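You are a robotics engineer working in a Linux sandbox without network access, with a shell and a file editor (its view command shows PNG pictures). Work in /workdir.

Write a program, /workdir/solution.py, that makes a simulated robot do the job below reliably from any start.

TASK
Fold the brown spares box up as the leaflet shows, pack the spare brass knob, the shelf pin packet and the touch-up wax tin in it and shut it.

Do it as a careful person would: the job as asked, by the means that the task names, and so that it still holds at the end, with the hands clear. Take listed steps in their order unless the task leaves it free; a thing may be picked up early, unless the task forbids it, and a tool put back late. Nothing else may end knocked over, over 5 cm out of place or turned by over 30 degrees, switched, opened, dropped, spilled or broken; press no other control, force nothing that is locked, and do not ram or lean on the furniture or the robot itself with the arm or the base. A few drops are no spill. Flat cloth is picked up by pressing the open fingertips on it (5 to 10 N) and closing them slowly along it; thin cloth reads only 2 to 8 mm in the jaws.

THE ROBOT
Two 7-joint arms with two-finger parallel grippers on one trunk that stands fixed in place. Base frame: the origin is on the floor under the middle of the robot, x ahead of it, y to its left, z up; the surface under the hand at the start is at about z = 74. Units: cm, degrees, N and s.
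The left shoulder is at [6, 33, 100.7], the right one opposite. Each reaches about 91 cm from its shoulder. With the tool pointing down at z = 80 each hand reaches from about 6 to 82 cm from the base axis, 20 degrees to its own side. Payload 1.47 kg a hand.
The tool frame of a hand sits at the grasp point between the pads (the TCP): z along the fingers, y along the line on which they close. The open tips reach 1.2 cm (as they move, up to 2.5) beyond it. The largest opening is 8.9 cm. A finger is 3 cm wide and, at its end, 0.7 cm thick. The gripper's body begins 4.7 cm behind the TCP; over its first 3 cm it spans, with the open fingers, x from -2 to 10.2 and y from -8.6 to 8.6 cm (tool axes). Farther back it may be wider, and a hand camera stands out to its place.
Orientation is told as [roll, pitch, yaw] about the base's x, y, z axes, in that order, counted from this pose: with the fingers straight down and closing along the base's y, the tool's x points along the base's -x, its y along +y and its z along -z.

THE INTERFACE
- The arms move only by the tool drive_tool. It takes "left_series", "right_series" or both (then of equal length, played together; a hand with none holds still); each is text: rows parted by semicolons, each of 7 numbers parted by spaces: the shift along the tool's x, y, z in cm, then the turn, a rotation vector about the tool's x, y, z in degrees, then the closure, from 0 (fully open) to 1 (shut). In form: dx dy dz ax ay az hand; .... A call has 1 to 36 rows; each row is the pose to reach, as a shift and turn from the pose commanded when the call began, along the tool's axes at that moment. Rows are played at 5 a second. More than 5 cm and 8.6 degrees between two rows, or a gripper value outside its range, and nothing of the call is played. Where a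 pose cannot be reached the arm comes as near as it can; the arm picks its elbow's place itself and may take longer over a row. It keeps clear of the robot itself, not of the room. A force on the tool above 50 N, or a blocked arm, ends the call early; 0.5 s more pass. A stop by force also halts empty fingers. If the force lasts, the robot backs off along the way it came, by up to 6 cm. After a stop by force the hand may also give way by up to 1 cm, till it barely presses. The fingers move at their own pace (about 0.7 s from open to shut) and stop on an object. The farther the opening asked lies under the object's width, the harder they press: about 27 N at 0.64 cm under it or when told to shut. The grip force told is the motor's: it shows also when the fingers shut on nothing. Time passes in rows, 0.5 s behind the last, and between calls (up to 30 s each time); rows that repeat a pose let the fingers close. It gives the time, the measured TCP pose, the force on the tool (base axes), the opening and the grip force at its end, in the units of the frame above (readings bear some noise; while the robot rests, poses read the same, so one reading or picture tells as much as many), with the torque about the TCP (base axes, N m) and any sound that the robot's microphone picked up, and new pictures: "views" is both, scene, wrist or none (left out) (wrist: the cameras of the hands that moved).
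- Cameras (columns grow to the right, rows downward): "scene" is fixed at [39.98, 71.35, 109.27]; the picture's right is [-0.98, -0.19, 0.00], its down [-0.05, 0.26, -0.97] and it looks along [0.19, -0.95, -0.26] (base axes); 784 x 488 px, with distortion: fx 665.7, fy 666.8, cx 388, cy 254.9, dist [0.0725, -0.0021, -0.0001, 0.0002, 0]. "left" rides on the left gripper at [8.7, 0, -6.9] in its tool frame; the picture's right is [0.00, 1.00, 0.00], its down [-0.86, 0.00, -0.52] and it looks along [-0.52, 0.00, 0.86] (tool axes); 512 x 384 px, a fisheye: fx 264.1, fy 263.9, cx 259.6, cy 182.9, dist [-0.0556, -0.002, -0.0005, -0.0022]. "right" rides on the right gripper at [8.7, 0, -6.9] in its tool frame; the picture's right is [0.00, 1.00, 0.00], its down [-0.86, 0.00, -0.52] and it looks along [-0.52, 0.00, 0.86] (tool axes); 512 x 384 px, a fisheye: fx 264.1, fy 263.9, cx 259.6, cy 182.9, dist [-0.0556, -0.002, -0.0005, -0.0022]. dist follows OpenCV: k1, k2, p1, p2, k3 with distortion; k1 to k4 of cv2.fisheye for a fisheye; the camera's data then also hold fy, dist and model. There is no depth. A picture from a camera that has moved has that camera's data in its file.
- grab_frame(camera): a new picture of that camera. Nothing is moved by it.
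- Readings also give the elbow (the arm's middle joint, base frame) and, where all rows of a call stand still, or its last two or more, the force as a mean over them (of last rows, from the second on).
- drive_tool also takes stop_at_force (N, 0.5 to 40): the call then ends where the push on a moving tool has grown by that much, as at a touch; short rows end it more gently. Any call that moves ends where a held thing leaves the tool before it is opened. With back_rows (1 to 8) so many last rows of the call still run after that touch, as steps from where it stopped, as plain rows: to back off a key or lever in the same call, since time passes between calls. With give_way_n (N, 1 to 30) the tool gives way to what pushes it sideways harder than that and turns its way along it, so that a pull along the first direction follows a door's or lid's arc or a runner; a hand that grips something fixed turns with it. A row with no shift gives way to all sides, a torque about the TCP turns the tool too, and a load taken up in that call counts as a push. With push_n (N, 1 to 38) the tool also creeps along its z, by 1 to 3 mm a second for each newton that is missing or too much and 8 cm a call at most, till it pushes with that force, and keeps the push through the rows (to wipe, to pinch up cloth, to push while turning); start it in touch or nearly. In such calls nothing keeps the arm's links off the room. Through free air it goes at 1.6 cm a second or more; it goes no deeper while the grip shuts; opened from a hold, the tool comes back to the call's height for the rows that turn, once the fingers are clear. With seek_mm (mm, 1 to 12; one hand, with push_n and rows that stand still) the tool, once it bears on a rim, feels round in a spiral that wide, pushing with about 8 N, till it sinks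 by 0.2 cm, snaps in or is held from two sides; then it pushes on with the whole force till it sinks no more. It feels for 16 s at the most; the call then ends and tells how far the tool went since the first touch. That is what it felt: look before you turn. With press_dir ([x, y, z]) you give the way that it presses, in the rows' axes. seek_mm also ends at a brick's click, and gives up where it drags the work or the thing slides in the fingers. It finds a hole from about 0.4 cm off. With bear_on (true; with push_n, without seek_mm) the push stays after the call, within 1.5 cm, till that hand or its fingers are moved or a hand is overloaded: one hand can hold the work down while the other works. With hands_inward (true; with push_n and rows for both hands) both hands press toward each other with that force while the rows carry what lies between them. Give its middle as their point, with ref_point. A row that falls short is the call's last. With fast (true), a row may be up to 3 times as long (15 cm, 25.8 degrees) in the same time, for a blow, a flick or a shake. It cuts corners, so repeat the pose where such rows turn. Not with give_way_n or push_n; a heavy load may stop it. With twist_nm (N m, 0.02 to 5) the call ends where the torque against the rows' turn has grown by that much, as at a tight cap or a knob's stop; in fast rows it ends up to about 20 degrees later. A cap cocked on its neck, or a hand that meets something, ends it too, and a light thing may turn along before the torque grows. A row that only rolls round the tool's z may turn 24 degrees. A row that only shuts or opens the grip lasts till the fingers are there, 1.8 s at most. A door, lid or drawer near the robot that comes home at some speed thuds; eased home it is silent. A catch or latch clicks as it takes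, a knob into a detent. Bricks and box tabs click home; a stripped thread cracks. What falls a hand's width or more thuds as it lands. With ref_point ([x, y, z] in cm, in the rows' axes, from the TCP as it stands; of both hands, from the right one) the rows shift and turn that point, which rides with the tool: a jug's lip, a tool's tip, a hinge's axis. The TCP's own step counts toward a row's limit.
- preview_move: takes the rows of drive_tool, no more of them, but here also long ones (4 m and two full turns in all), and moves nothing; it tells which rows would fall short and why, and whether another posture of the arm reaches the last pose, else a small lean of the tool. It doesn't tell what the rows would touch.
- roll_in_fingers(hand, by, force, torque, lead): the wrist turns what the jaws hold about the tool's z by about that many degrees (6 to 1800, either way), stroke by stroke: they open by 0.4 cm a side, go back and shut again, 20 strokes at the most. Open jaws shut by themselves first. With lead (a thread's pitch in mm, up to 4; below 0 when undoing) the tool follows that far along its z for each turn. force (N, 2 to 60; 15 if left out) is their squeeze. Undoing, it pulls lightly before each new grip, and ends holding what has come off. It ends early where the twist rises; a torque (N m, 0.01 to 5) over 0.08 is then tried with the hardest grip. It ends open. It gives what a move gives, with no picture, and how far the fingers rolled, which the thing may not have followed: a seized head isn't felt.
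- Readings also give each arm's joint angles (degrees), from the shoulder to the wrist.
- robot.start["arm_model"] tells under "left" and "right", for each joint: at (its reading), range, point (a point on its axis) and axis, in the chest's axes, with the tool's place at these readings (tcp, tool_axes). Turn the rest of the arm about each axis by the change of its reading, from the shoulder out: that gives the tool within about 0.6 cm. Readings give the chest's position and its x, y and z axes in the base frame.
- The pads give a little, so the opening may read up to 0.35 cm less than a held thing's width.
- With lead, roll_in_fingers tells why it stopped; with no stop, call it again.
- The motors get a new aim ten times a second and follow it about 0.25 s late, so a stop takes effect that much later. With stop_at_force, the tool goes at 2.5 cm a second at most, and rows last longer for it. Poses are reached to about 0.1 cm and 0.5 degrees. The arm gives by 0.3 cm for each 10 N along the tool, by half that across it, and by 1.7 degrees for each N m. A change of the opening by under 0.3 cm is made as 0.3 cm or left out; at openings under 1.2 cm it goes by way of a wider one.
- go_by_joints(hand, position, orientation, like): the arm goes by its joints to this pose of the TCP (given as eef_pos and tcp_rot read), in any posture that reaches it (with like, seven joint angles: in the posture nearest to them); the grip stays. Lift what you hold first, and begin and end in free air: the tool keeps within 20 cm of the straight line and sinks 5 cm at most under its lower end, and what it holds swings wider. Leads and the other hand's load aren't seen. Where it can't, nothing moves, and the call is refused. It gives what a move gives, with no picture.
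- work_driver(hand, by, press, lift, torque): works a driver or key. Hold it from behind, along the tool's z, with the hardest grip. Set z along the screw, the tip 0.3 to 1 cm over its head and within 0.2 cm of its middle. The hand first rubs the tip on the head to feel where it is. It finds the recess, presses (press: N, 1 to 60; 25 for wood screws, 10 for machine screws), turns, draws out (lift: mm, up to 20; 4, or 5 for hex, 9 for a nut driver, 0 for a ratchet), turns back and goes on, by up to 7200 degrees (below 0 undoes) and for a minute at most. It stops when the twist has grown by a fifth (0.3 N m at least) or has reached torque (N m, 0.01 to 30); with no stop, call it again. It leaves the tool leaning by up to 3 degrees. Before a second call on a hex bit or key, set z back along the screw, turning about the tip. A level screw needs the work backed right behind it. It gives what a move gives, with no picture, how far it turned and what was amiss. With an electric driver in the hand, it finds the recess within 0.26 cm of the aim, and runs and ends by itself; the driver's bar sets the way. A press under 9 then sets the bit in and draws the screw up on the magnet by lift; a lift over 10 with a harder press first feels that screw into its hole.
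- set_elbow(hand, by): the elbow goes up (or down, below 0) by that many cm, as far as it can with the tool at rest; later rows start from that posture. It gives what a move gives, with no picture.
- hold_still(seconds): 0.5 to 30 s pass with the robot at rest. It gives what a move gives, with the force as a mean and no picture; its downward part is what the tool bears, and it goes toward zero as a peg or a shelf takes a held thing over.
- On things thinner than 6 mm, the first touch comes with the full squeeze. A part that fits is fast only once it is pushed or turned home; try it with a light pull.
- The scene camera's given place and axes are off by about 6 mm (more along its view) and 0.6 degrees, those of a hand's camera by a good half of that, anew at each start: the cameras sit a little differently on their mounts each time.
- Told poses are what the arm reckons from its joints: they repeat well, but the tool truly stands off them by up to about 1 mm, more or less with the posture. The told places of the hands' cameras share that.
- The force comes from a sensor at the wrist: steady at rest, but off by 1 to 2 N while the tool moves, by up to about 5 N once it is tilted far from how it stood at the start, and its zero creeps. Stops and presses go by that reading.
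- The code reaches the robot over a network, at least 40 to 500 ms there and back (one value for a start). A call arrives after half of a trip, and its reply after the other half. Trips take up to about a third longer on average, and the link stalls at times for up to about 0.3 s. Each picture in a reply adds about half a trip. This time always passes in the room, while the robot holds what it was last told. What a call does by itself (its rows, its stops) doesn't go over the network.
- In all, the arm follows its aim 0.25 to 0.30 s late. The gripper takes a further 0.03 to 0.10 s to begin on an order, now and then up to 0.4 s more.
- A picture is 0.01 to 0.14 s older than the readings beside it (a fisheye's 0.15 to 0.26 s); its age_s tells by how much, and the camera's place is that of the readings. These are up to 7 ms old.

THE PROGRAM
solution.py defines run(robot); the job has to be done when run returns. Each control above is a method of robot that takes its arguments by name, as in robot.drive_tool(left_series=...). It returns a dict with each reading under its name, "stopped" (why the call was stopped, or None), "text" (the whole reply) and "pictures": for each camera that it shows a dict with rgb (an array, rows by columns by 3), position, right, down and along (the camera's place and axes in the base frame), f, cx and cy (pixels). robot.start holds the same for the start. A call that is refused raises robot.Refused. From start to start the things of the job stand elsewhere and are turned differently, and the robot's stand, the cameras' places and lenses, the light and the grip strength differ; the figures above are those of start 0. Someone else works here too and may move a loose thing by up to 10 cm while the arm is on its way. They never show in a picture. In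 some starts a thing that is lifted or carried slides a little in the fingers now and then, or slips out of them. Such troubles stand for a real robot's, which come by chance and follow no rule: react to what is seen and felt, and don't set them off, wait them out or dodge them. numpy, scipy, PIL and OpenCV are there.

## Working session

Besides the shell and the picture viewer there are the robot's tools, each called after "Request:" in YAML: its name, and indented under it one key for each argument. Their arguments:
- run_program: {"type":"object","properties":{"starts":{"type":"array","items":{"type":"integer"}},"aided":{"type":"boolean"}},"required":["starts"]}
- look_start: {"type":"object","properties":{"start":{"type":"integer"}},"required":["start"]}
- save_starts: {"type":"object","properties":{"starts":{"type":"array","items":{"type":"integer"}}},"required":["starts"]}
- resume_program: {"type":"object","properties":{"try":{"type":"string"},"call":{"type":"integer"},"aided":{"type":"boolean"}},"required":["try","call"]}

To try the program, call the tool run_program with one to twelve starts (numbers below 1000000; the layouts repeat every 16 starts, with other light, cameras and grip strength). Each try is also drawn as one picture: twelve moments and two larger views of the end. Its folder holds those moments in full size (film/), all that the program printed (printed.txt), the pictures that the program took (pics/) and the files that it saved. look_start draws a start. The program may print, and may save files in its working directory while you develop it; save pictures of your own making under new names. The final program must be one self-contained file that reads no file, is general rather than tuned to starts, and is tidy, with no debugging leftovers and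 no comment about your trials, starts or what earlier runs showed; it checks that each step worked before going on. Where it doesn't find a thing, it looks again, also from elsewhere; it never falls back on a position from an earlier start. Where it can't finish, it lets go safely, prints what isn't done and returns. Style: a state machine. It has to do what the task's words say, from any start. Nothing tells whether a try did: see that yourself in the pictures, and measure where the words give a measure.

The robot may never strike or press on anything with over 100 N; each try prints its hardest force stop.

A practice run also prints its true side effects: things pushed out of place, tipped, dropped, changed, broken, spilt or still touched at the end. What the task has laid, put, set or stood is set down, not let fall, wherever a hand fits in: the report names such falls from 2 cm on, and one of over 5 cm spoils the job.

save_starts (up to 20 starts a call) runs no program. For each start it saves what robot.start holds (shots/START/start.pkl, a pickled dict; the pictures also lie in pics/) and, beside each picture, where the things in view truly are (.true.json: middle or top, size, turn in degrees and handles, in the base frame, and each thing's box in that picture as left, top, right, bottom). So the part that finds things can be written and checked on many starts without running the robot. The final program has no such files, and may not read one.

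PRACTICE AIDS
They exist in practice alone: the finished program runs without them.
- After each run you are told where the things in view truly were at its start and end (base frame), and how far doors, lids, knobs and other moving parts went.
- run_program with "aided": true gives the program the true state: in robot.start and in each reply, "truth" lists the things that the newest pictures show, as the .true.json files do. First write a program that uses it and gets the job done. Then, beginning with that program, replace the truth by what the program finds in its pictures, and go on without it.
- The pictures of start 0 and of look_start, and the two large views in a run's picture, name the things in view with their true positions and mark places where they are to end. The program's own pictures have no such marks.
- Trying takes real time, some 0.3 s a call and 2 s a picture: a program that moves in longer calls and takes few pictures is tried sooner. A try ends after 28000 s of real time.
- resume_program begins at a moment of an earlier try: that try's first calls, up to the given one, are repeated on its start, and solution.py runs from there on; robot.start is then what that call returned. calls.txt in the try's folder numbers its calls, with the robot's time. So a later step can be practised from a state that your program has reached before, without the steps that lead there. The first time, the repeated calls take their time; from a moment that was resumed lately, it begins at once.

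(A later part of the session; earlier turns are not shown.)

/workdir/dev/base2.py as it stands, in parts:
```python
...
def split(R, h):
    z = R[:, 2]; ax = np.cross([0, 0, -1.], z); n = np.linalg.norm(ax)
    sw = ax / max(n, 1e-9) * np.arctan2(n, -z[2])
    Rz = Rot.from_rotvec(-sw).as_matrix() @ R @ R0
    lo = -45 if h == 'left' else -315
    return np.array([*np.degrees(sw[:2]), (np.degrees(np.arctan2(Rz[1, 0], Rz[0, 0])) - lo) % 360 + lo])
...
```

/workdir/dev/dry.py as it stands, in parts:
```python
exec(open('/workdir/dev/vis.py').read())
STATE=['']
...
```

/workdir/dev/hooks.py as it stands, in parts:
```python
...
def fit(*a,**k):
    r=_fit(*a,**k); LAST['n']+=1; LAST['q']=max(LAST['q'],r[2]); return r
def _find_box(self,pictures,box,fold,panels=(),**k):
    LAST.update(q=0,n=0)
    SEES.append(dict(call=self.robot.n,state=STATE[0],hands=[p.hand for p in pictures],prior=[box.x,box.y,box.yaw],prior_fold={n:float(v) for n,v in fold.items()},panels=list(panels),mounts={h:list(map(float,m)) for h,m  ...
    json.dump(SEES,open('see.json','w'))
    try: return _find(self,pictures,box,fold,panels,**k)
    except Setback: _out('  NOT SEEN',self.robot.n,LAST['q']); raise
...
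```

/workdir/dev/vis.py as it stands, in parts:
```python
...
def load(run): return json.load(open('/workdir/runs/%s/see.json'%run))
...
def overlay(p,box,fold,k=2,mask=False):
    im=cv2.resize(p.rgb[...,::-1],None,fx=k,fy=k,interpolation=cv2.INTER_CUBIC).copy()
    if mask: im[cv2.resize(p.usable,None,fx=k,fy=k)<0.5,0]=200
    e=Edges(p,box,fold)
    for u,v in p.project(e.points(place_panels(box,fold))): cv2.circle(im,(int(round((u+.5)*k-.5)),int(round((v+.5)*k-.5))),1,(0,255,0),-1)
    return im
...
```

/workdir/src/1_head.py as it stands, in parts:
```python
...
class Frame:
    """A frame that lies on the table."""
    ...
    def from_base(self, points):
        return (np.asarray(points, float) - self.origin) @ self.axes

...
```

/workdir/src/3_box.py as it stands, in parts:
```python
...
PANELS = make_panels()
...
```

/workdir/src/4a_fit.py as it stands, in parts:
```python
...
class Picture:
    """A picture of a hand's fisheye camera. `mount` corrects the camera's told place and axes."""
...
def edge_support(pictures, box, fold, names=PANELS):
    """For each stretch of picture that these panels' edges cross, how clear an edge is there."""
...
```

```bash
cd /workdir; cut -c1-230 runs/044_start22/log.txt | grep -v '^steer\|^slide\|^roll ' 
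```

```text
== survey call 0 t 0 18:55:04
plan 43.00 [52.0 -8.0 183] [58.4 27.5 83] {knob:[58.0 19.7 180], packet:[58.8 27.5 180], tin:[60.2 35.4 90]} 
   q l (44 -41 -52 128 -32 73 -154) (86 -23 -22 129 -9 82 -133) r (3 -24 -23 103 -10 72 -167) (45 5 22 130 5 73 -150)
== slide_blank call 6 t 5.80 18:55:20
  see 9 [65.0 -4.2 181] q0.84 n2  |  off=(0.1 0.1 0.6)
  see 22 [52.0 -7.8 183] q0.91 n1  |  off=(0.0 0.1 0.4)
   q l (39 -4 -18 112 -2 29 -72) (54 30 -15 136 12 55 -49) r (24 -3 -40 103 -2 31 -117) (32 37 -29 134 26 56 -100)
== calibrate call 22 t 30.60 18:58:02
mounts (0.23 0.28 -0.11 0.03 0.17 -0.15) (0.17 0.11 0.12 0.15 -0.08 -0.15) 
   q l (30 -11 -21 80 0 38 -132) (58 38 -1 142 27 63 32) r (16 -3 -40 96 -2 46 -162) (41 24 -15 127 35 65 9)
== start_sides call 36 t 53.70 18:59:07
  see 39 [51.9 -7.7 184] q0.94 n1  |  off=(-0.0 0.1 0.0)
level 0.15 0.18 
  see 58 [52.6 -7.7 183] q0.91 n1 NS*=23 FS*=17 | NS=21 FS=17 off=(0.0 0.1 0.1)
   q l (0 -6 9 132 27 7 -176) (42 27 37 136 54 44 -128) r (-38 21 22 79 -12 38 -175) (0 55 45 108 12 58 -140)
== fold_sides call 58 t 80.70 19:01:31
  see 66 [52.8 -7.8 183] q0.89 n1 NS*=14 FS*=15 | NS=21 FS=17 off=(0.1 0.0 0.3)
side (3.26 -2.68 8.50) (5.42 -2.98 2.80) 
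  see 75 [52.8 -7.7 183] q0.90 n1 NS*=81 | NS=81 FS=17 off=(-0.1 0.1 -0.2)
side (-2.76 -1.07 8.50) (-5.68 -2.94 2.73) 
  see 84 [52.8 -7.7 183] q0.93 n1 FS*=80 | NS=81 FS=80 off=(0.0 0.1 -0.1)
   q l (0 -6 19 87 5 14 -128) (18 49 26 136 30 44 -60) r (-41 15 43 123 9 27 -157) (-33 31 51 127 18 47 -156)
== fold_front_ears call 84 t 128.70 19:04:41
  see 92 [52.8 -7.7 183] q0.93 n1 NFE*=82 | NS=81 NFE=83 FS=80 off=(-0.0 0.1 0.1)
  see 100 [52.8 -7.6 183] q0.94 n1 FFE*=85 | NS=81 NFE=83 FS=81 FFE=84 off=(-0.0 0.1 -0.1)
   q l (3 0 12 88 13 16 -84) (16 44 34 145 36 47 -3) r (-34 31 44 127 9 27 -157) (-34 31 44 127 9 27 -157)
== fold_back_ears call 101 t 169.30 19:07:18
  see 112 [52.5 -7.8 183] q0.93 n1  | NS=81 NFE=83 FS=81 FFE=84 off=(-0.0 0.1 -0.1)
  see 120 [52.5 -7.9 183] q0.93 n1 NBE*=87 | NS=81 NFE=83 NBE=88 FS=81 FFE=84 off=(0.0 0.1 -0.1)
  see 128 [52.5 -7.9 183] q0.94 n1 FBE*=89 | NS=81 NFE=83 NBE=88 FS=81 FFE=84 FBE=89 off=(-0.0 0.1 -0.1)
   q l (4 5 12 119 30 22 -4) (11 30 20 125 36 47 7) r (-55 -12 25 91 1 24 -170) (-14 45 55 152 42 60 -22)
== raise_front call 129 t 226.70 19:11:29
  see 140 [52.2 -7.7 183] q0.94 n1  | NS=81 NFE=83 NBE=88 FS=81 FFE=84 FBE=89 off=(-0.0 0.0 0.2)
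edge (0.55 -5.43 1.60) (-0.12 -17.29 0.06) 
edge (-1.17 -3.75 -1.00) (-0.15 -17.20 0.56) 
edge (0.13 -5.91 1.30) (-0.12 -17.20 0.50) 
edge (1.51 -6.48 -0.20) (0.01 -17.01 0.58) 
edge (-0.68 -1.67 -1.20) (-0.12 -15.70 2.36) | FW=12 WT=8 IW=7 NS=81 NFE=83 NBE=88 FS=81 FFE=84 FBE=89 off=(-0.0 0.1 0.0)
  see 157 [52.3 -7.8 183] q0.93 n1 FW*=51 WT*=17 | FW=52 WT=15 IW=2 NS=80 NFE=83 NBE=88 FS=80 FFE=84 FBE=89 off=(0.0 -0.0 0.0)
   q l (-39 4 0 119 -29 16 -105) (26 40 64 132 40 48 8) r (-32 9 25 118 14 24 -22) (-12 29 37 125 21 60 2)
== roll_front call 158 t 279.60 19:15:22
  see 165 [51.7 -8.0 183] q0.94 n1  | FW=52 WT=15 NS=80 NFE=83 NBE=88 FS=80 FFE=84 FBE=89 off=(-0.1 -0.0 0.0)
ears (0.02 0.50 7.70) (-0.10 6.97 4.07) 
  see 172 [51.7 -8.0 183] q0.92 n1 FW*=48 WT*=22 | FW=52 WT=15 NS=92 NFE=89 NBE=91 FS=92 FFE=89 FBE=90 off=(-0.1 -0.1 -0.0)
rolled | FW=90 WT=73 IW=106 NS=92 NFE=90 NBE=95 FS=92 FFE=90 FBE=94 off=(-0.1 -0.2 -0.0)
   q l (-25 5 4 92 -13 24 -13) (37 39 40 130 40 58 52) r (-32 8 18 119 16 26 -22) (-11 28 37 128 22 60 90)
== seat_tabs call 182 t 314.70 19:17:39
pinch (1.55 -3.08 2.80) (-0.12 -6.96 1.96) 0.97 15.80 | FW=90 WT=77 IW=104 NS=92 NFE=90 NBE=94 FS=92 FFE=90 FBE=94 off=(-0.1 -0.2 0.0)
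stroke (4.11 -6.11 14.20) (-0.14 -6.93 1.96) 0 | FW=90 WT=77 IW=104 NS=92 NFE=90 NBE=94 FS=92 FFE=90 FBE=94 off=(-0.1 -0.2 -0.2)
   q l (29 28 8 104 -7 42 44) (30 33 9 105 -6 49 44) r (-11 23 27 127 15 29 88) (-11 23 27 127 15 29 88)
== lock_front call 188 t 321.00 19:18:15
   >> 190 drive_tool ['heard: click, click']
lock 8 (1.96 -0.90 8.00) (-0.07 -6.70 5.18) 2 
lock 16 (5.69 -4.48 16.40) (-0.08 -6.65 5.11) 2 
  see 200 [51.6 -7.7 183] q0.92 n1 FFE=84 | FW=89 WT=85 IW=94 NS=92 NFE=90 NBE=88 FS=92 FFE=90 FBE=89 off=(-0.0 0.1 -0.3)
   q l (0 22 8 100 -6 33 -65) (30 30 36 114 14 56 44) r (-37 6 18 121 15 29 -110) (-11 23 31 127 20 57 89)
== raise_back call 200 t 342.30 19:19:21
  see 208 [51.7 -7.8 183] q0.93 n1 FFE=84 | FW=89 WT=85 IW=94 NS=92 NFE=90 NBE=88 FS=92 FFE=90 FBE=89 off=(-0.0 -0.0 -0.4)
edge (-0.41 3.83 -0.30) (-0.05 29.31 0.08) 
edge (-1.23 3.47 -0.20) (-0.08 29.33 0.48) 
edge (-0.62 3.64 1.00) (-0.07 29.28 0.52) 
edge (1.17 5.25 0.10) (0.07 29.11 0.54) 
edge (0.88 1.56 -0.10) (-0.06 27.99 2.17) | FW=89 WT=85 IW=94 BW=5 L=5 NS=92 NFE=90 NBE=88 FS=92 FFE=90 FBE=89 off=(-0.1 -0.0 -0.3)
  see 226 [51.7 -7.7 183] q0.96 n1 BW*=44 L*=-1 FFE=84 | FW=89 WT=85 IW=94 BW=43 NS=92 NFE=90 NBE=88 FS=92 FFE=90 FBE=89 off=(-0.0 0.0 -0.1)
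   q l (3 25 31 112 8 16 -66) (7 39 35 114 12 32 -63) r (-69 0 20 106 -18 8 -124) (-28 38 62 142 40 80 -85)
== crease_wings call 226 t 387.20 19:22:36
  see 233 [51.8 -7.8 183] q0.95 n1 FFE=84 FWg*=51 | FW=89 WT=85 IW=94 BW=43 NS=92 NFE=90 NBE=88 FS=92 FFE=90 FBE=89 FWg=53 off=(-0.0 -0.0 -0.1)
  see 240 [51.8 -7.8 183] q0.96 n1 NW*=57 FFE=84 | FW=89 WT=85 IW=94 BW=43 NS=92 NFE=90 NBE=88 NW=52 FS=92 FFE=90 FBE=89 FWg=53 off=(-0.0 0.0 -0.2)
   q l (6 39 32 114 8 16 -66) (6 39 32 114 9 16 -66) r (-87 -48 37 70 -15 46 -100) (-27 50 80 156 80 88 66)
== crease_flap call 240 t 430.80 19:25:43
  see 247 [51.8 -7.8 183] q0.96 n1 LF*=47 FFE=84 | FW=89 WT=85 IW=94 BW=44 LF=48 NS=92 NFE=90 NBE=88 NW=52 FS=92 FFE=90 FBE=89 FWg=53 off=(-0.0 0.0 0.1)
   >> 249 drive_tool ['stopped in row 3 (left hand): the held thing left the tool; the commanded pose is now the measured one']
   q l (-23 4 32 112 8 16 -94) (6 39 39 128 32 45 -62) r (-76 -63 52 110 16 42 -109) (-58 6 96 133 53 75 0)
== pack call 252 t 458.50 19:27:43
found spare brass knob [57.9 19.8 144] | true (58.00 19.70 75.80) -7.00 
pick spare brass knob [57.9 19.8 117] (300 0 3.00 0.99) | true (58.00 19.70 75.80) -7.00 
grip 0.55 3.10 23.50 (0.19 -0.21 0.10) 
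  see 262 [51.4 -7.5 183] q0.94 n1 FFE=84 | FW=89 WT=85 IW=94 BW=43 LF=48 NS=92 NFE=90 NBE=88 NW=52 FS=92 FFE=90 FBE=89 FWg=53 off=(-0.0 0.0 -0.1)
   >> 264 drive_tool ["stopped in row 14 (left hand): the force on the tool changed by as much as was asked; the commanded pose now lies on the row's lin"]
set (0.13 -2.66 0.37) (-0.19 0.11 0.30) 3.10 
found spare brass knob [51.0 -5.2 138] | true (51.20 -5.00 75.70) -33.00 
   q l (-8 20 21 94 -25 40 -38) (17 41 31 112 -11 60 -31) r (-62 2 52 110 24 75 -109) (-62 2 52 110 24 75 -109)
== pack call 268 t 482.30 19:28:53
found shelf pin packet [58.8 27.4 180] | true (58.90 27.40 75.30) -1.00 
pick shelf pin packet [59.0 27.4 178] (360.00 0 3.40 2.25) | true (58.90 27.40 75.30) -1.00 
grip 0.55 3.31 24.40 (0.12 0.29 0.00) 
  see 278 [51.5 -7.6 183] q0.94 n1 FFE=84 | FW=89 WT=85 IW=94 BW=43 LF=48 NS=92 NFE=90 NBE=88 NW=52 FS=92 FFE=90 FBE=89 FWg=53 off=(-0.0 -0.0 -0.2)
set (3.61 1.45 0.39) (0.23 0.59 0.70) 3.31 
found shelf pin packet [48.0 -9.1 4] | true (48.00 -9.10 75.20) 3.00 
   q l (-5 18 9 93 -14 38 7) (31 40 18 113 -4 59 57) r (-62 2 52 110 24 75 -109) (-62 2 52 110 24 75 -109)
== pack call 284 t 506.30 19:30:04
found touch-up wax tin [59.9 35.3 27] | true (59.90 35.20 75.30) -7.00 
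pick touch-up wax tin [60.2 35.4 180] (260 0 4.50 0.74) | true (59.90 35.20 75.30) -7.00 
grip 0.55 4.46 25.00 (-0.10 0.01 0.20) 
  see 294 [51.5 -7.5 183] q0.95 n1 FFE=84 | FW=89 WT=85 IW=94 BW=43 LF=48 NS=92 NFE=90 NBE=88 NW=52 FS=92 FFE=90 FBE=89 FWg=53 off=(-0.0 0.0 0.1)
set (-3.69 1.05 0.42) (-0.11 -0.19 0.10) 4.46 
found touch-up wax tin [55.3 -8.2 135] | true (55.60 -8.20 75.20) 96.00 
   q l (-21 19 7 78 -15 39 -94) (35 47 20 111 -5 63 47) r (-62 2 52 110 24 75 -109) (-62 2 52 110 24 75 -109)
== pack call 300 t 531.50 19:31:11
   q l (6 2 8 78 -5 47 -143) (35 39 8 128 37 63 46) r (-62 2 52 110 24 75 -109) (-62 2 52 110 24 75 -109)
== close_wings call 302 t 538.60 19:31:25
  see 305 [51.6 -7.5 183] q0.95 n1 BW*=43 | FW=89 WT=85 IW=94 BW=43 LF=48 NS=92 NFE=90 NBE=88 NW=52 FS=92 FFE=90 FBE=89 FWg=53 off=(0.1 -0.0 0.2)
lid (46.00 7.90 5.90) (3.01 0.06 0.00) (-2.90 0.04 1.40) | FW=89 WT=85 IW=94 BW=90 L=41 LF=48 NS=92 NFE=90 NBE=90 NW=86 FS=92 FFE=90 FBE=90 FWg=84 off=(0.0 -0.6 1.4)
lid (46.00 7.50 5.30) (4.91 0.16 1.30) (-5.33 -0.54 0.80) | FW=89 WT=85 IW=94 BW=90 L=40 LF=48 NS=92 NFE=90 NBE=90 NW=98 FS=92 FFE=90 FBE=90 FWg=97 off=(0.3 -0.5 1.5)
lid (35.00 7.50 5.30) (4.24 0.80 0.10) (-4.84 -0.67 2.80) | FW=89 WT=85 IW=94 BW=90 L=52 LF=48 NS=92 NFE=90 NBE=90 NW=100 FS=92 FFE=90 FBE=90 FWg=96 off=(0.3 -0.6 1.5)
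lid (25.00 7.60 5.60) (3.45 1.03 0.50) (-2.51 -0.08 2.10) | FW=89 WT=85 IW=94 BW=90 L=62 LF=48 NS=92 NFE=90 NBE=90 NW=97 FS=92 FFE=90 FBE=90 FWg=90 off=(0.2 -0.6 0.9)
lid (25.00 11.00 8.88) (0.23 0.59 0.30) (-0.19 0.31 1.80) | FW=89 WT=85 IW=94 BW=90 L=62 LF=48 NS=91 NFE=90 NBE=90 NW=89 FS=91 FFE=90 FBE=90 FWg=89 off=(-0.1 -0.6 1.0)
  see 327 [51.6 -6.8 184] q0.90 n1 L*=62 | FW=89 WT=85 IW=94 BW=90 L=62 LF=48 NS=91 NFE=90 NBE=90 NW=89 FS=91 FFE=90 FBE=90 FWg=89 off=(-0.0 0.1 0.2)
   q l (-79 10 34 120 -11 0 -175) (5 34 122 148 28 36 -83) r (-62 2 24 76 12 64 -109) (0 50 52 110 31 92 96)
== tuck_flap call 327 t 578.40 19:34:11
folded (0.11 -3.11 2.10) (0.30 3.19 0.00) | FW=89 WT=85 IW=94 BW=90 L=66 LF=100 NS=90 NFE=90 NBE=90 NW=88 FS=90 FFE=90 FBE=90 FWg=88 off=(-0.1 0.0 0.4)
in (0.20 -3.32 1.70) (0.00 3.31 -0.30) | FW=89 WT=85 IW=94 BW=90 L=76 LF=102 NS=90 NFE=90 NBE=90 NW=88 FS=90 FFE=90 FBE=90 FWg=88 off=(-0.1 0.0 0.0)
pressed (2.47 -3.86 12.00) (-0.41 1.53 -0.50) (-0.03 -5.76 5.12) | FW=90 WT=87 IW=94 BW=89 L=91 LF=87 NS=90 NFE=90 NBE=90 NW=88 FS=90 FFE=90 FBE=90 FWg=88 off=(-0.0 -0.1 0.6)
  see 347 [51.6 -6.6 184] q0.97 n1 L*=89 NS=96 | FW=90 WT=87 IW=94 BW=89 L=91 LF=87 NS=90 NFE=90 NBE=90 NW=88 FS=90 FFE=90 FBE=90 FWg=88 off=(0.0 0.1 0.3)
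end 349 614.60 | FW=90 WT=87 IW=94 BW=89 L=91 LF=87 NS=90 NFE=90 NBE=90 NW=88 FS=90 FFE=90 FBE=90 FWg=88 off=(0.0 0.1 0.3)
```

```bash
cd /workdir && for s in 18 29 23 27 28 30 25 26 20 16; do echo "#### $s"; sed -n '/== start_sides/,/== fold_front_ears/p' runs/044_start$s/log.txt | grep -v '^steer\|^   q' | head -14 | cut -c1-150; done
```

```text
#### 18
== start_sides call 37 t 65.60 19:01:02
  see 40 [50.5 -5.7 185] q0.92 n1  |  off=(-0.0 0.2 0.2)
level 0.15 0.21 
  see 59 [50.9 -5.8 185] q0.87 n1 NS*=26 FS*=20 | NS=22 FS=18 off=(-0.2 0.1 -0.3)
== fold_sides call 59 t 98.70 19:03:38
  see 67 [51.1 -5.7 185] q0.87 n1 NS*=43 FS*=17 | NS=22 FS=18 off=(-0.0 0.1 0.2)
side (3.53 -2.20 9.50) (4.41 -2.91 0.82) 
  see 76 [51.1 -5.7 185] q0.87 n2 NS*=45 | NS=21 FS=18 off=(-0.1 0.1 0.2)
FAILED fold_sides the near side stands at 45 degrees | NS=21 FS=18 off=(-0.1 0.1 0.2)
  see 85 [51.0 -5.9 185] q0.86 n2 NS=38 | NS=21 FS=18 off=(-0.0 -0.0 -0.3)
== fold_sides call 85 t 154.20 19:06:43
  see 93 [51.0 -5.8 185] q0.87 n1 NS*=44 FS*=18 | NS=21 FS=18 off=(-0.1 0.0 0.2)
side (4.44 -2.07 9.80) (4.54 -2.94 0.78) 
  see 102 [51.0 -5.8 185] q0.88 n1 NS*=44 | NS=21 FS=18 off=(-0.1 0.1 0.2)
#### 29
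== start_sides call 36 t 57.00 19:00:41
  see 39 [47.2 -5.8 187] q0.92 n1  |  off=(0.0 0.1 0.2)
level 0.20 0.22 
  see 58 [47.7 -5.8 187] q0.85 n2 NS*=28 FS*=17 | NS=20 FS=17 off=(-0.2 0.1 0.0)
== fold_sides call 58 t 85.80 19:02:55
  see 66 [47.8 -5.7 187] q0.85 n2 NS*=39 FS*=17 | NS=20 FS=17 off=(-0.0 0.1 0.4)
side (3.52 -1.72 9.40) (4.63 -2.89 0.79) 
  see 75 [48.0 -5.7 186] q0.85 n2 NS*=44 | NS=18 FS=17 off=(-0.1 0.1 0.3)
FAILED fold_sides the near side stands at 45 degrees | NS=18 FS=17 off=(-0.1 0.1 0.3)
  see 84 [47.9 -5.8 187] q0.86 n2 NS=38 | NS=18 FS=17 off=(0.0 0.1 -0.2)
== fold_sides call 84 t 132.80 19:05:39
  see 92 [47.9 -5.7 186] q0.85 n2 NS*=42 FS*=17 | NS=18 FS=17 off=(-0.1 0.2 0.4)
side (3.11 -1.94 9.50) (4.61 -2.91 0.79) 
  see 101 [47.9 -5.7 186] q0.84 n2 NS*=44 | NS=18 FS=17 off=(-0.1 0.1 0.3)
#### 23
== start_sides call 35 t 56.70 19:00:35
  see 38 [51.9 -6.6 184] q0.92 n1  |  off=(0.0 0.2 -0.2)
level 0.15 0.18 
  see 57 [52.4 -6.8 184] q0.87 n1 NS*=31 FS*=18 | NS=22 FS=18 off=(-0.1 -0.1 -0.5)
== fold_sides call 57 t 85.20 19:02:59
  see 65 [52.4 -6.9 184] q0.84 n2 NS*=50 FS*=17 | NS=22 FS=18 off=(-0.2 -0.2 -0.2)
side (3.92 -2.69 8.80) (4.56 -2.98 0.84) 
  see 74 [52.5 -6.7 184] q0.87 n2 NS*=15 | NS=20 FS=17 off=(-0.0 -0.0 -0.5)
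FAILED fold_sides the near side stands at 16 degrees | NS=20 FS=17 off=(-0.0 -0.0 -0.5)
  see 83 [52.4 -6.8 184] q0.85 n2  | NS=20 FS=17 off=(-0.0 -0.1 0.3)
== fold_sides call 83 t 132.30 19:05:33
  see 91 [52.4 -6.8 184] q0.87 n1 NS*=19 FS*=16 | NS=20 FS=17 off=(-0.1 -0.1 -0.3)
side (3.25 -2.24 8.60) (5.15 -2.97 2.97) 
  see 100 [52.5 -6.9 184] q0.89 n1 NS*=81 | NS=81 FS=17 off=(-0.1 -0.1 -0.4)
#### 27
== start_sides call 35 t 56.30 18:59:42
  see 38 [50.5 -15.7 182] q0.92 n1  |  off=(0.0 0.1 0.1)
level 0.15 0.22 
  see 57 [51.2 -15.8 181] q0.89 n1 NS*=25 FS*=15 | NS=21 FS=17 off=(-0.0 -0.0 -0.2)
== fold_sides call 57 t 86.50 19:02:06
  see 65 [51.2 -15.7 181] q0.87 n1 NS*=38 FS*=17 | NS=21 FS=17 off=(-0.0 0.1 0.3)
side (4.27 -1.48 9.40) (4.60 -2.89 0.79) 
  see 74 [52.6 -16.0 177] q0.87 n1 NS*=13 | NS=20 FS=17 off=(0.1 0.1 0.1)
FAILED fold_sides the near side stands at 14 degrees | NS=20 FS=17 off=(0.1 0.1 0.1)
  see 83 [52.1 -16.0 177] q0.89 n1  | NS=20 FS=17 off=(0.0 0.0 -0.1)
== fold_sides call 83 t 132.40 19:04:39
  see 91 [52.1 -15.9 177] q0.87 n2 NS*=14 FS*=16 | NS=20 FS=17 off=(0.0 0.1 -0.1)
side (3.80 -1.69 8.50) (5.14 -3.00 2.86) 
  see 100 [52.3 -15.9 176] q0.90 n1 NS*=81 | NS=81 FS=17 off=(0.0 0.1 0.1)
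#### 28
== start_sides call 35 t 59.90 18:59:16
  see 38 [50.9 -17.9 181] q0.92 n1  |  off=(-0.0 -0.0 0.1)
level 0.27 0.15 
  see 57 [51.7 -17.6 180] q0.86 n2 NS*=22 FS*=15 | NS=22 FS=17 off=(0.0 0.1 0.0)
== fold_sides call 57 t 93.30 19:02:09
  see 65 [51.6 -17.7 180] q0.87 n1 NS*=41 FS*=18 | NS=22 FS=17 off=(-0.1 0.1 0.6)
side (3.11 -2.19 9.00) (4.40 -2.84 0.84) 
  see 74 [52.6 -18.0 177] q0.87 n2 NS*=18 | NS=22 FS=17 off=(-0.0 0.1 0.4)
FAILED fold_sides the near side stands at 19 degrees | NS=22 FS=17 off=(-0.0 0.1 0.4)
  see 83 [52.2 -17.9 177] q0.86 n2  | NS=22 FS=17 off=(-0.0 0.1 -0.2)
== fold_sides call 83 t 145.20 19:05:13
  see 91 [52.2 -17.8 176] q0.87 n2 NS*=41 FS*=18 | NS=22 FS=17 off=(-0.1 0.2 0.2)
side (3.32 -1.69 9.30) (4.92 -2.89 2.26) 
  see 100 [53.4 -18.3 173] q0.92 n1 NS*=76 | NS=76 FS=17 off=(-0.0 0.2 0.3)
#### 30
== start_sides call 39 t 60.60 19:01:33
  see 42 [51.6 -6.0 184] q0.93 n1  |  off=(-0.1 -0.0 0.0)
level 0.15 0.19 
  see 61 [51.8 -5.8 184] q0.88 n1 NS*=28 FS*=18 | NS=21 FS=17 off=(-0.1 0.0 0.0)
== fold_sides call 61 t 87.80 19:03:40
  see 69 [52.0 -5.7 184] q0.84 n2 NS*=41 FS*=16 | NS=21 FS=17 off=(0.1 0.1 0.1)
side (3.67 -1.97 9.30) (4.67 -2.98 0.81) 
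  see 78 [52.2 -5.5 184] q0.87 n2 NS*=30 | NS=18 FS=17 off=(0.2 0.2 0.1)
FAILED fold_sides the near side stands at 31 degrees | NS=18 FS=17 off=(0.2 0.2 0.1)
  see 87 [51.9 -5.7 184] q0.86 n2 NS=30 | NS=18 FS=17 off=(0.0 0.1 0.2)
== fold_sides call 87 t 138.10 19:06:30
  see 95 [52.0 -5.7 184] q0.87 n1 NS*=17 FS*=16 | NS=18 FS=17 off=(0.1 0.1 -0.0)
side (3.42 -3.02 9.70) (5.24 -2.97 2.87) 
  see 104 [52.1 -5.8 183] q0.88 n1 NS*=81 | NS=81 FS=17 off=(-0.0 0.1 0.3)
#### 25
== start_sides call 34 t 52.20 18:59:52
  see 37 [57.6 -5.9 180] q0.91 n1  |  off=(-0.1 -0.1 0.6)
level 0.15 0.20 
  see 56 [58.1 -5.6 180] q0.86 n2 NS*=24 FS*=17 | NS=21 FS=17 off=(-0.2 0.0 0.3)
== fold_sides call 56 t 83.00 19:02:20
  see 64 [58.3 -5.7 180] q0.88 n2 NS*=8 FS*=17 | NS=21 FS=17 off=(-0.1 -0.0 0.0)
side (3.21 -1.18 9.00) (5.08 -2.97 2.93) 
  see 73 [58.4 -5.6 179] q0.89 n1 NS*=80 | NS=81 FS=17 off=(-0.1 0.0 0.4)
side (-3.00 0.16 9.20) (-5.58 -3.00 2.72) 
  see 82 [58.3 -5.7 179] q0.92 n1 FS*=80 | NS=81 FS=81 off=(-0.1 -0.1 0.7)
== fold_front_ears call 82 t 137.90 19:05:45
#### 26
== start_sides call 35 t 60.70 18:59:56
  see 38 [51.0 -7.7 184] q0.93 n1  |  off=(0.1 0.1 0.1)
level 0.18 0.20 
  see 57 [51.5 -7.8 184] q0.88 n1 NS*=26 FS*=18 | NS=21 FS=17 off=(-0.1 -0.0 -0.6)
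== fold_sides call 57 t 87.90 19:02:12
  see 65 [51.7 -7.7 184] q0.89 n1 NS*=33 FS*=15 | NS=21 FS=17 off=(0.0 0.1 -0.3)
side (2.66 -0.67 9.00) (5.09 -2.84 2.45) 
  see 74 [52.5 -7.8 181] q0.93 n1 NS*=77 | NS=77 FS=17 off=(0.1 0.1 -0.0)
side (-2.91 -0.75 9.20) (-5.58 -2.97 2.67) 
  see 83 [52.3 -7.8 182] q0.94 n1 FS*=80 | NS=77 FS=80 off=(-0.0 -0.0 -0.1)
== fold_front_ears call 83 t 137.20 19:05:14
#### 20
== start_sides call 35 t 63.70 18:59:50
  see 38 [51.7 -14.8 183] q0.92 n1  |  off=(-0.0 0.1 -0.1)
level 0.17 0.18 
  see 57 [52.1 -14.6 183] q0.86 n2 NS*=28 FS*=21 | NS=22 FS=17 off=(-0.1 0.0 -0.2)
== fold_sides call 57 t 97.20 19:02:35
  see 65 [52.3 -14.6 182] q0.85 n2 NS*=36 FS*=17 | NS=22 FS=17 off=(0.0 0.1 0.1)
side (3.15 -1.23 9.40) (5.19 -2.87 2.37) 
  see 74 [53.2 -14.8 179] q0.91 n1 NS*=77 | NS=77 FS=17 off=(-0.0 0.1 0.1)
side (-3.00 -0.34 8.90) (-5.59 -2.97 2.69) 
  see 83 [53.1 -14.8 180] q0.95 n1 FS*=80 | NS=77 FS=81 off=(-0.0 0.1 -0.0)
== fold_front_ears call 83 t 158.50 19:06:32
#### 16
== start_sides call 36 t 57.90 19:00:09
  see 39 [51.8 -14.8 182] q0.94 n1  |  off=(-0.0 0.1 0.1)
level 0.15 0.20 
  see 58 [51.7 -14.6 182] q0.89 n1 NS*=20 FS*=15 | NS=22 FS=18 off=(-0.1 0.1 0.1)
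== fold_sides call 58 t 85.70 19:02:34
  see 66 [51.7 -14.6 182] q0.84 n2 NS*=14 FS*=18 | NS=22 FS=18 off=(-0.2 0.0 0.1)
side (3.13 -2.30 8.70) (5.10 -3.03 2.85) 
  see 75 [51.8 -14.6 182] q0.90 n1 NS*=82 | NS=81 FS=18 off=(-0.2 0.0 0.1)
side (-3.32 -0.70 9.40) (-5.61 -2.90 2.76) 
  see 84 [51.9 -14.5 182] q0.93 n1 FS*=80 | NS=81 FS=81 off=(-0.1 0.1 0.1)
== fold_front_ears call 84 t 137.20 19:05:45
```

```bash
cd /workdir && head -14 runs/044_start17/log.txt | cut -c1-200; cat >> dev/vis.py <<'EOF'
def pic(run,call,hand,mount=None):
    f='/workdir/runs/%s/pics/%03d_%s'%(run,call,hand); d=json.load(open(f+'.json')); d['rgb']=cv2.imread(f+'.png')[...,::-1].copy()
    return Picture(hand,d,np.zeros(6) if mount is None else np.array(mount))
def seen(run,call):
    r=next(r for r in load(run) if r['call']==call); n=len(r['hands'])
    return r,[pic(run,call-n+1+i,h,r['mounts'][h]) for i,h in enumerate(r['hands'])]
EOF
cat > dev/t9.py <<'EOF'
exec(open('/workdir/dev/vis.py').read())
# overlay of truth on the pictures of sees: run call [run call ...]
rows=[]
for run,call in zip(sys.argv[1::2],map(int,sys.argv[2::2])):
    r,P=seen(run,call); tb,tf=Frame(*r['box']),Counter(r['fold'])
    b,f,q=fit(P,Frame(*r['prior']),Counter(r['prior_fold']),r['panels'])
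    print(run,call,'fit q %.2f'%q,tb.from_base(b.origin)[:2],'%.1f'%(b.yaw-tb.yaw),{n:(round(f[n]),round(tf[n])) for n in PANELS if abs(f[n]-tf[n])>4},'truth support',[(len(s),round(float(s.mean()),2)) for p in P for s in [edge_support([p],tb,tf)]])
    rows.append(np.hstack([overlay(p,tb,tf,k=float(os.environ.get('K',1.6)),mask=True) for p in P]))
cv2.imwrite('v/a.png',np.vstack(rows))
EOF
python dev/t9.py 044_start17 9 044_start17 18
```

```text
== survey call 0 t 0 18:55:02
plan 28.50 [47.0 -17.0 182] [53.9 15.1 123] {knob:[50.0 21.6 180], packet:[54.5 14.9 37], tin:[59.0 8.4 45]} 
   q l (44 -26 -32 129 -14 73 -154) (56 -24 -23 130 -9 74 -150) r (44 -34 -50 120 -24 73 -154) (83 -23 -22 130 -9 78 -140)
== slide_blank call 6 t 4.90 18:55:16
  NOT SEEN 9 0.74
FAILED slide_blank the box was not found in the pictures |  off=(0.2 -0.1 -0.4)
  see 18 [45.6 -24.5 198] q0.84 n2  |  off=(0.1 0.1 -0.3)
   q l (44 2 4 108 -2 28 -39) (56 18 6 133 17 58 -9) r (8 16 -48 98 14 52 -151) (17 28 -41 115 33 84 -145)
== slide_blank call 18 t 22.00 18:56:02
  NOT SEEN 21 0.72
FAILED slide_blank the box was not found in the pictures |  off=(0.1 0.1 -0.2)
  see 30 [45.6 -24.5 198] q0.85 n2  |  off=(0.1 0.2 -0.5)
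   q l (46 2 1 110 -1 28 -40) (58 17 4 133 18 57 -10) r (10 16 -51 98 14 52 -152) (21 28 -43 116 34 84 -145)
== slide_blank call 30 t 35.50 18:56:42Traceback (most recent call last):
  File "/workdir/dev/t9.py", line 5, in <module>
    r,P=seen(run,call); tb,tf=Frame(*r['box']),Counter(r['fold'])
        ~~~~^^^^^^^^^^
  File "<string>", line 28, in seen
  File "<string>", line 24, in pic
FileNotFoundError: [Errno 2] No such file or directory: '/workdir/runs/044_start17/pics/008_left.json'
```

View /workdir/v/a.png

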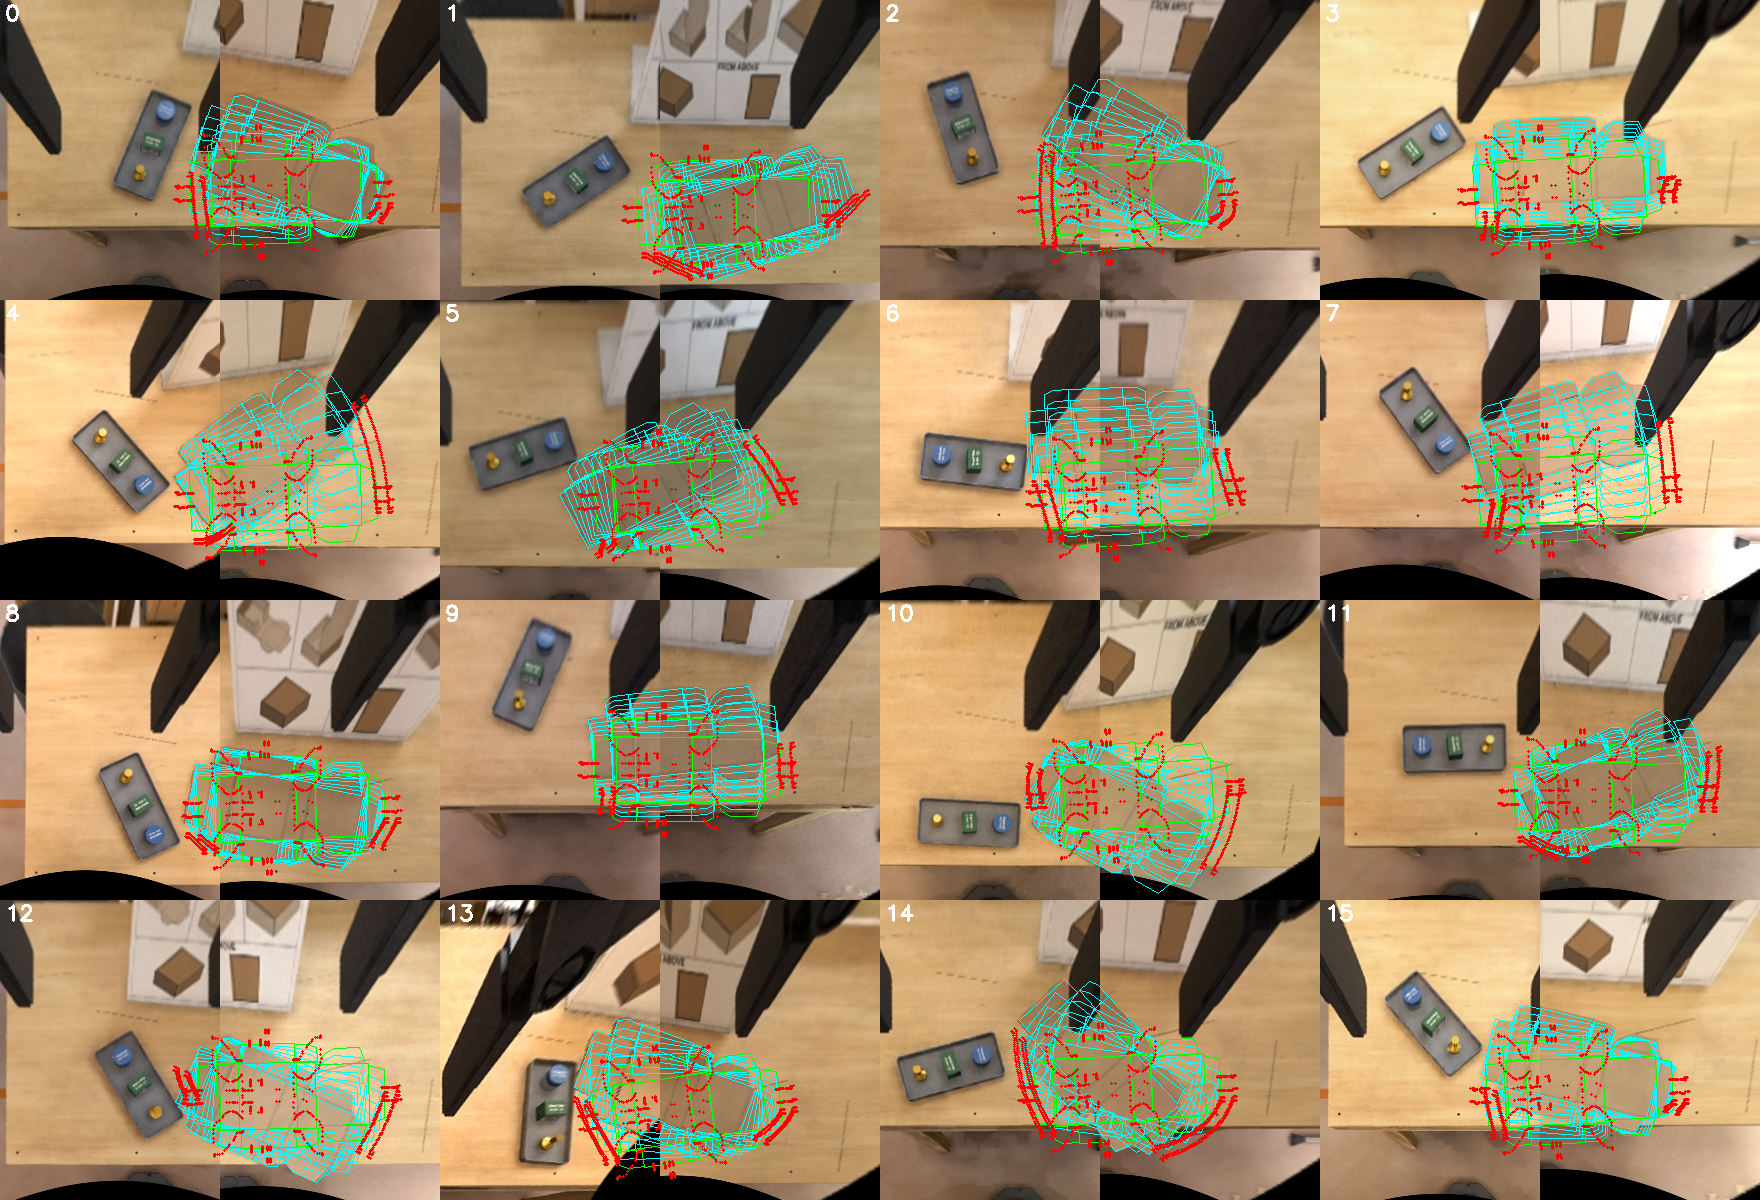

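```bash
cd /workdir && ls runs/044_start17/pics | grep png | tr '\n' ' '; head -24 runs/044_start17/calls.txt | tr '\n' ';'; echo; ls runs/044_start22/pics | grep png | tr '\n' ' ' | cut -c1-1500; grep -n grab runs/044_start22/calls.txt | cut -d' ' -f1 | cut -d: -f1 | tr '\n' ' '
```

```text
000_left.png 000_right.png 000_scene.png 005_left.png 006_right.png 010_left.png 011_right.png 012_scene.png 020_left.png 021_right.png 024_left.png 025_right.png 026_scene.png 034_left.png 035_right.png 038_left.png 039_right.png 040_scene.png 048_left.png 050_right.png 052_left.png 053_right.png 054_scene.png 062_left.png 063_right.png 066_left.png 067_right.png 068_scene.png 076_left.png 077_right.png 078_scene.png 1 1.4 s drive_tool;2 2.5 s go_by_joints;3 3.5 s drive_tool;4 4.9 s go_by_joints;5 5.0 s grab_frame;6 5.1 s grab_frame;7 10.8 s drive_tool;8 10.9 s grab_frame;9 11.0 s grab_frame;10 12.1 s grab_frame;11 14.1 s drive_tool;12 14.9 s drive_tool;13 17.0 s drive_tool;14 19.0 s drive_tool;15 19.8 s drive_tool;16 22.0 s drive_tool;17 22.1 s grab_frame;18 22.2 s grab_frame;19 24.5 s drive_tool;20 24.6 s grab_frame;21 24.7 s grab_frame;22 25.8 s grab_frame;23 27.8 s drive_tool;24 28.6 s drive_tool;
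000_left.png 000_right.png 000_scene.png 006_left.png 007_right.png 010_left.png 011_right.png 026_left.png 027_right.png 029_left.png 032_left.png 034_left.png 038_right.png 040_right.png 043_right.png 046_left.png 047_right.png 070_left.png 071_right.png 079_left.png 080_right.png 091_left.png 092_right.png 103_left.png 104_right.png 113_left.png 114_right.png 123_left.png 124_right.png 137_left.png 138_right.png 146_left.png 147_right.png 156_left.png 157_right.png 169_left.png 170_right.png 181_scene.png 188_left.png 189_right.png 197_left.png 198_right.png 204_left.png 205_right.png 210_scene.png 216_scene.png 218_scene.png 220_scene.png 234_left.png 235_right.png 242_left.png 243_right.png 254_scene.png 262_left.png 263_right.png 270_left.png 271_right.png 278_left.png 279_right.png 285_left.png 286_right.png 294_left.png 296_left.png 301_left.png 302_right.png 309_left.png 311_left.png 313_left.png 318_left.png 319_right.png 326_left.png 328_left.png 330_left.png 335_left.png 336_right.png 343_left.png 347_left.png 348_right.png 359_scene.png 361_scene.png 363_scene.png 365_scene.png 367_scene.png 370_left.png 371_right.png 378_scene.png 380_scene.png 385_scene.png 390_left.png 391_right.png 394_scene.png 
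5 6 8 9 21 22 24 26 28 31 33 35 38 39 57 58 65 66 74 75 83 84 91 92 99 100 111 112 119 120 127 128 139 140 150 156 157 164 165 171 172 176 182 184 186 199 200 207 208 218 225 226 232 233 239 240 246 247 254 256 261 262 268 270 272 277 278 284 286 288 293 294 300 304 305 315 317 319 321 323 326 327 334 336 341 346 347 350 
```

```bash
cd /workdir && python - <<'EOF'
s=open('dev/vis.py').read()
s=s.replace("""    f='/workdir/runs/%s/pics/%03d_%s'%(run,call,hand); d=""","""    G=[int(l.split()[0]) for l in open('/workdir/runs/%s/calls.txt'%run) if 'grab_frame' in l]
    F=sorted(f[:-4] for f in glob.glob('/workdir/runs/%s/pics/*.png'%run) if '/000_' not in f); f=F[G.index(call)]; assert f.endswith(hand),f
    d=""")
open('dev/vis.py','w').write(s)
EOF
python dev/t9.py 044_start17 9 044_start17 18
```

```text
044_start17 9 fit q 0.74 [0.01 0.19] -0.3 {} truth support [(144, 0.79), (92, 0.76)]
044_start17 18 fit q 0.84 [-0.09 -0.14] 0.3 {} truth support [(151, 0.85), (184, 0.81)]
```

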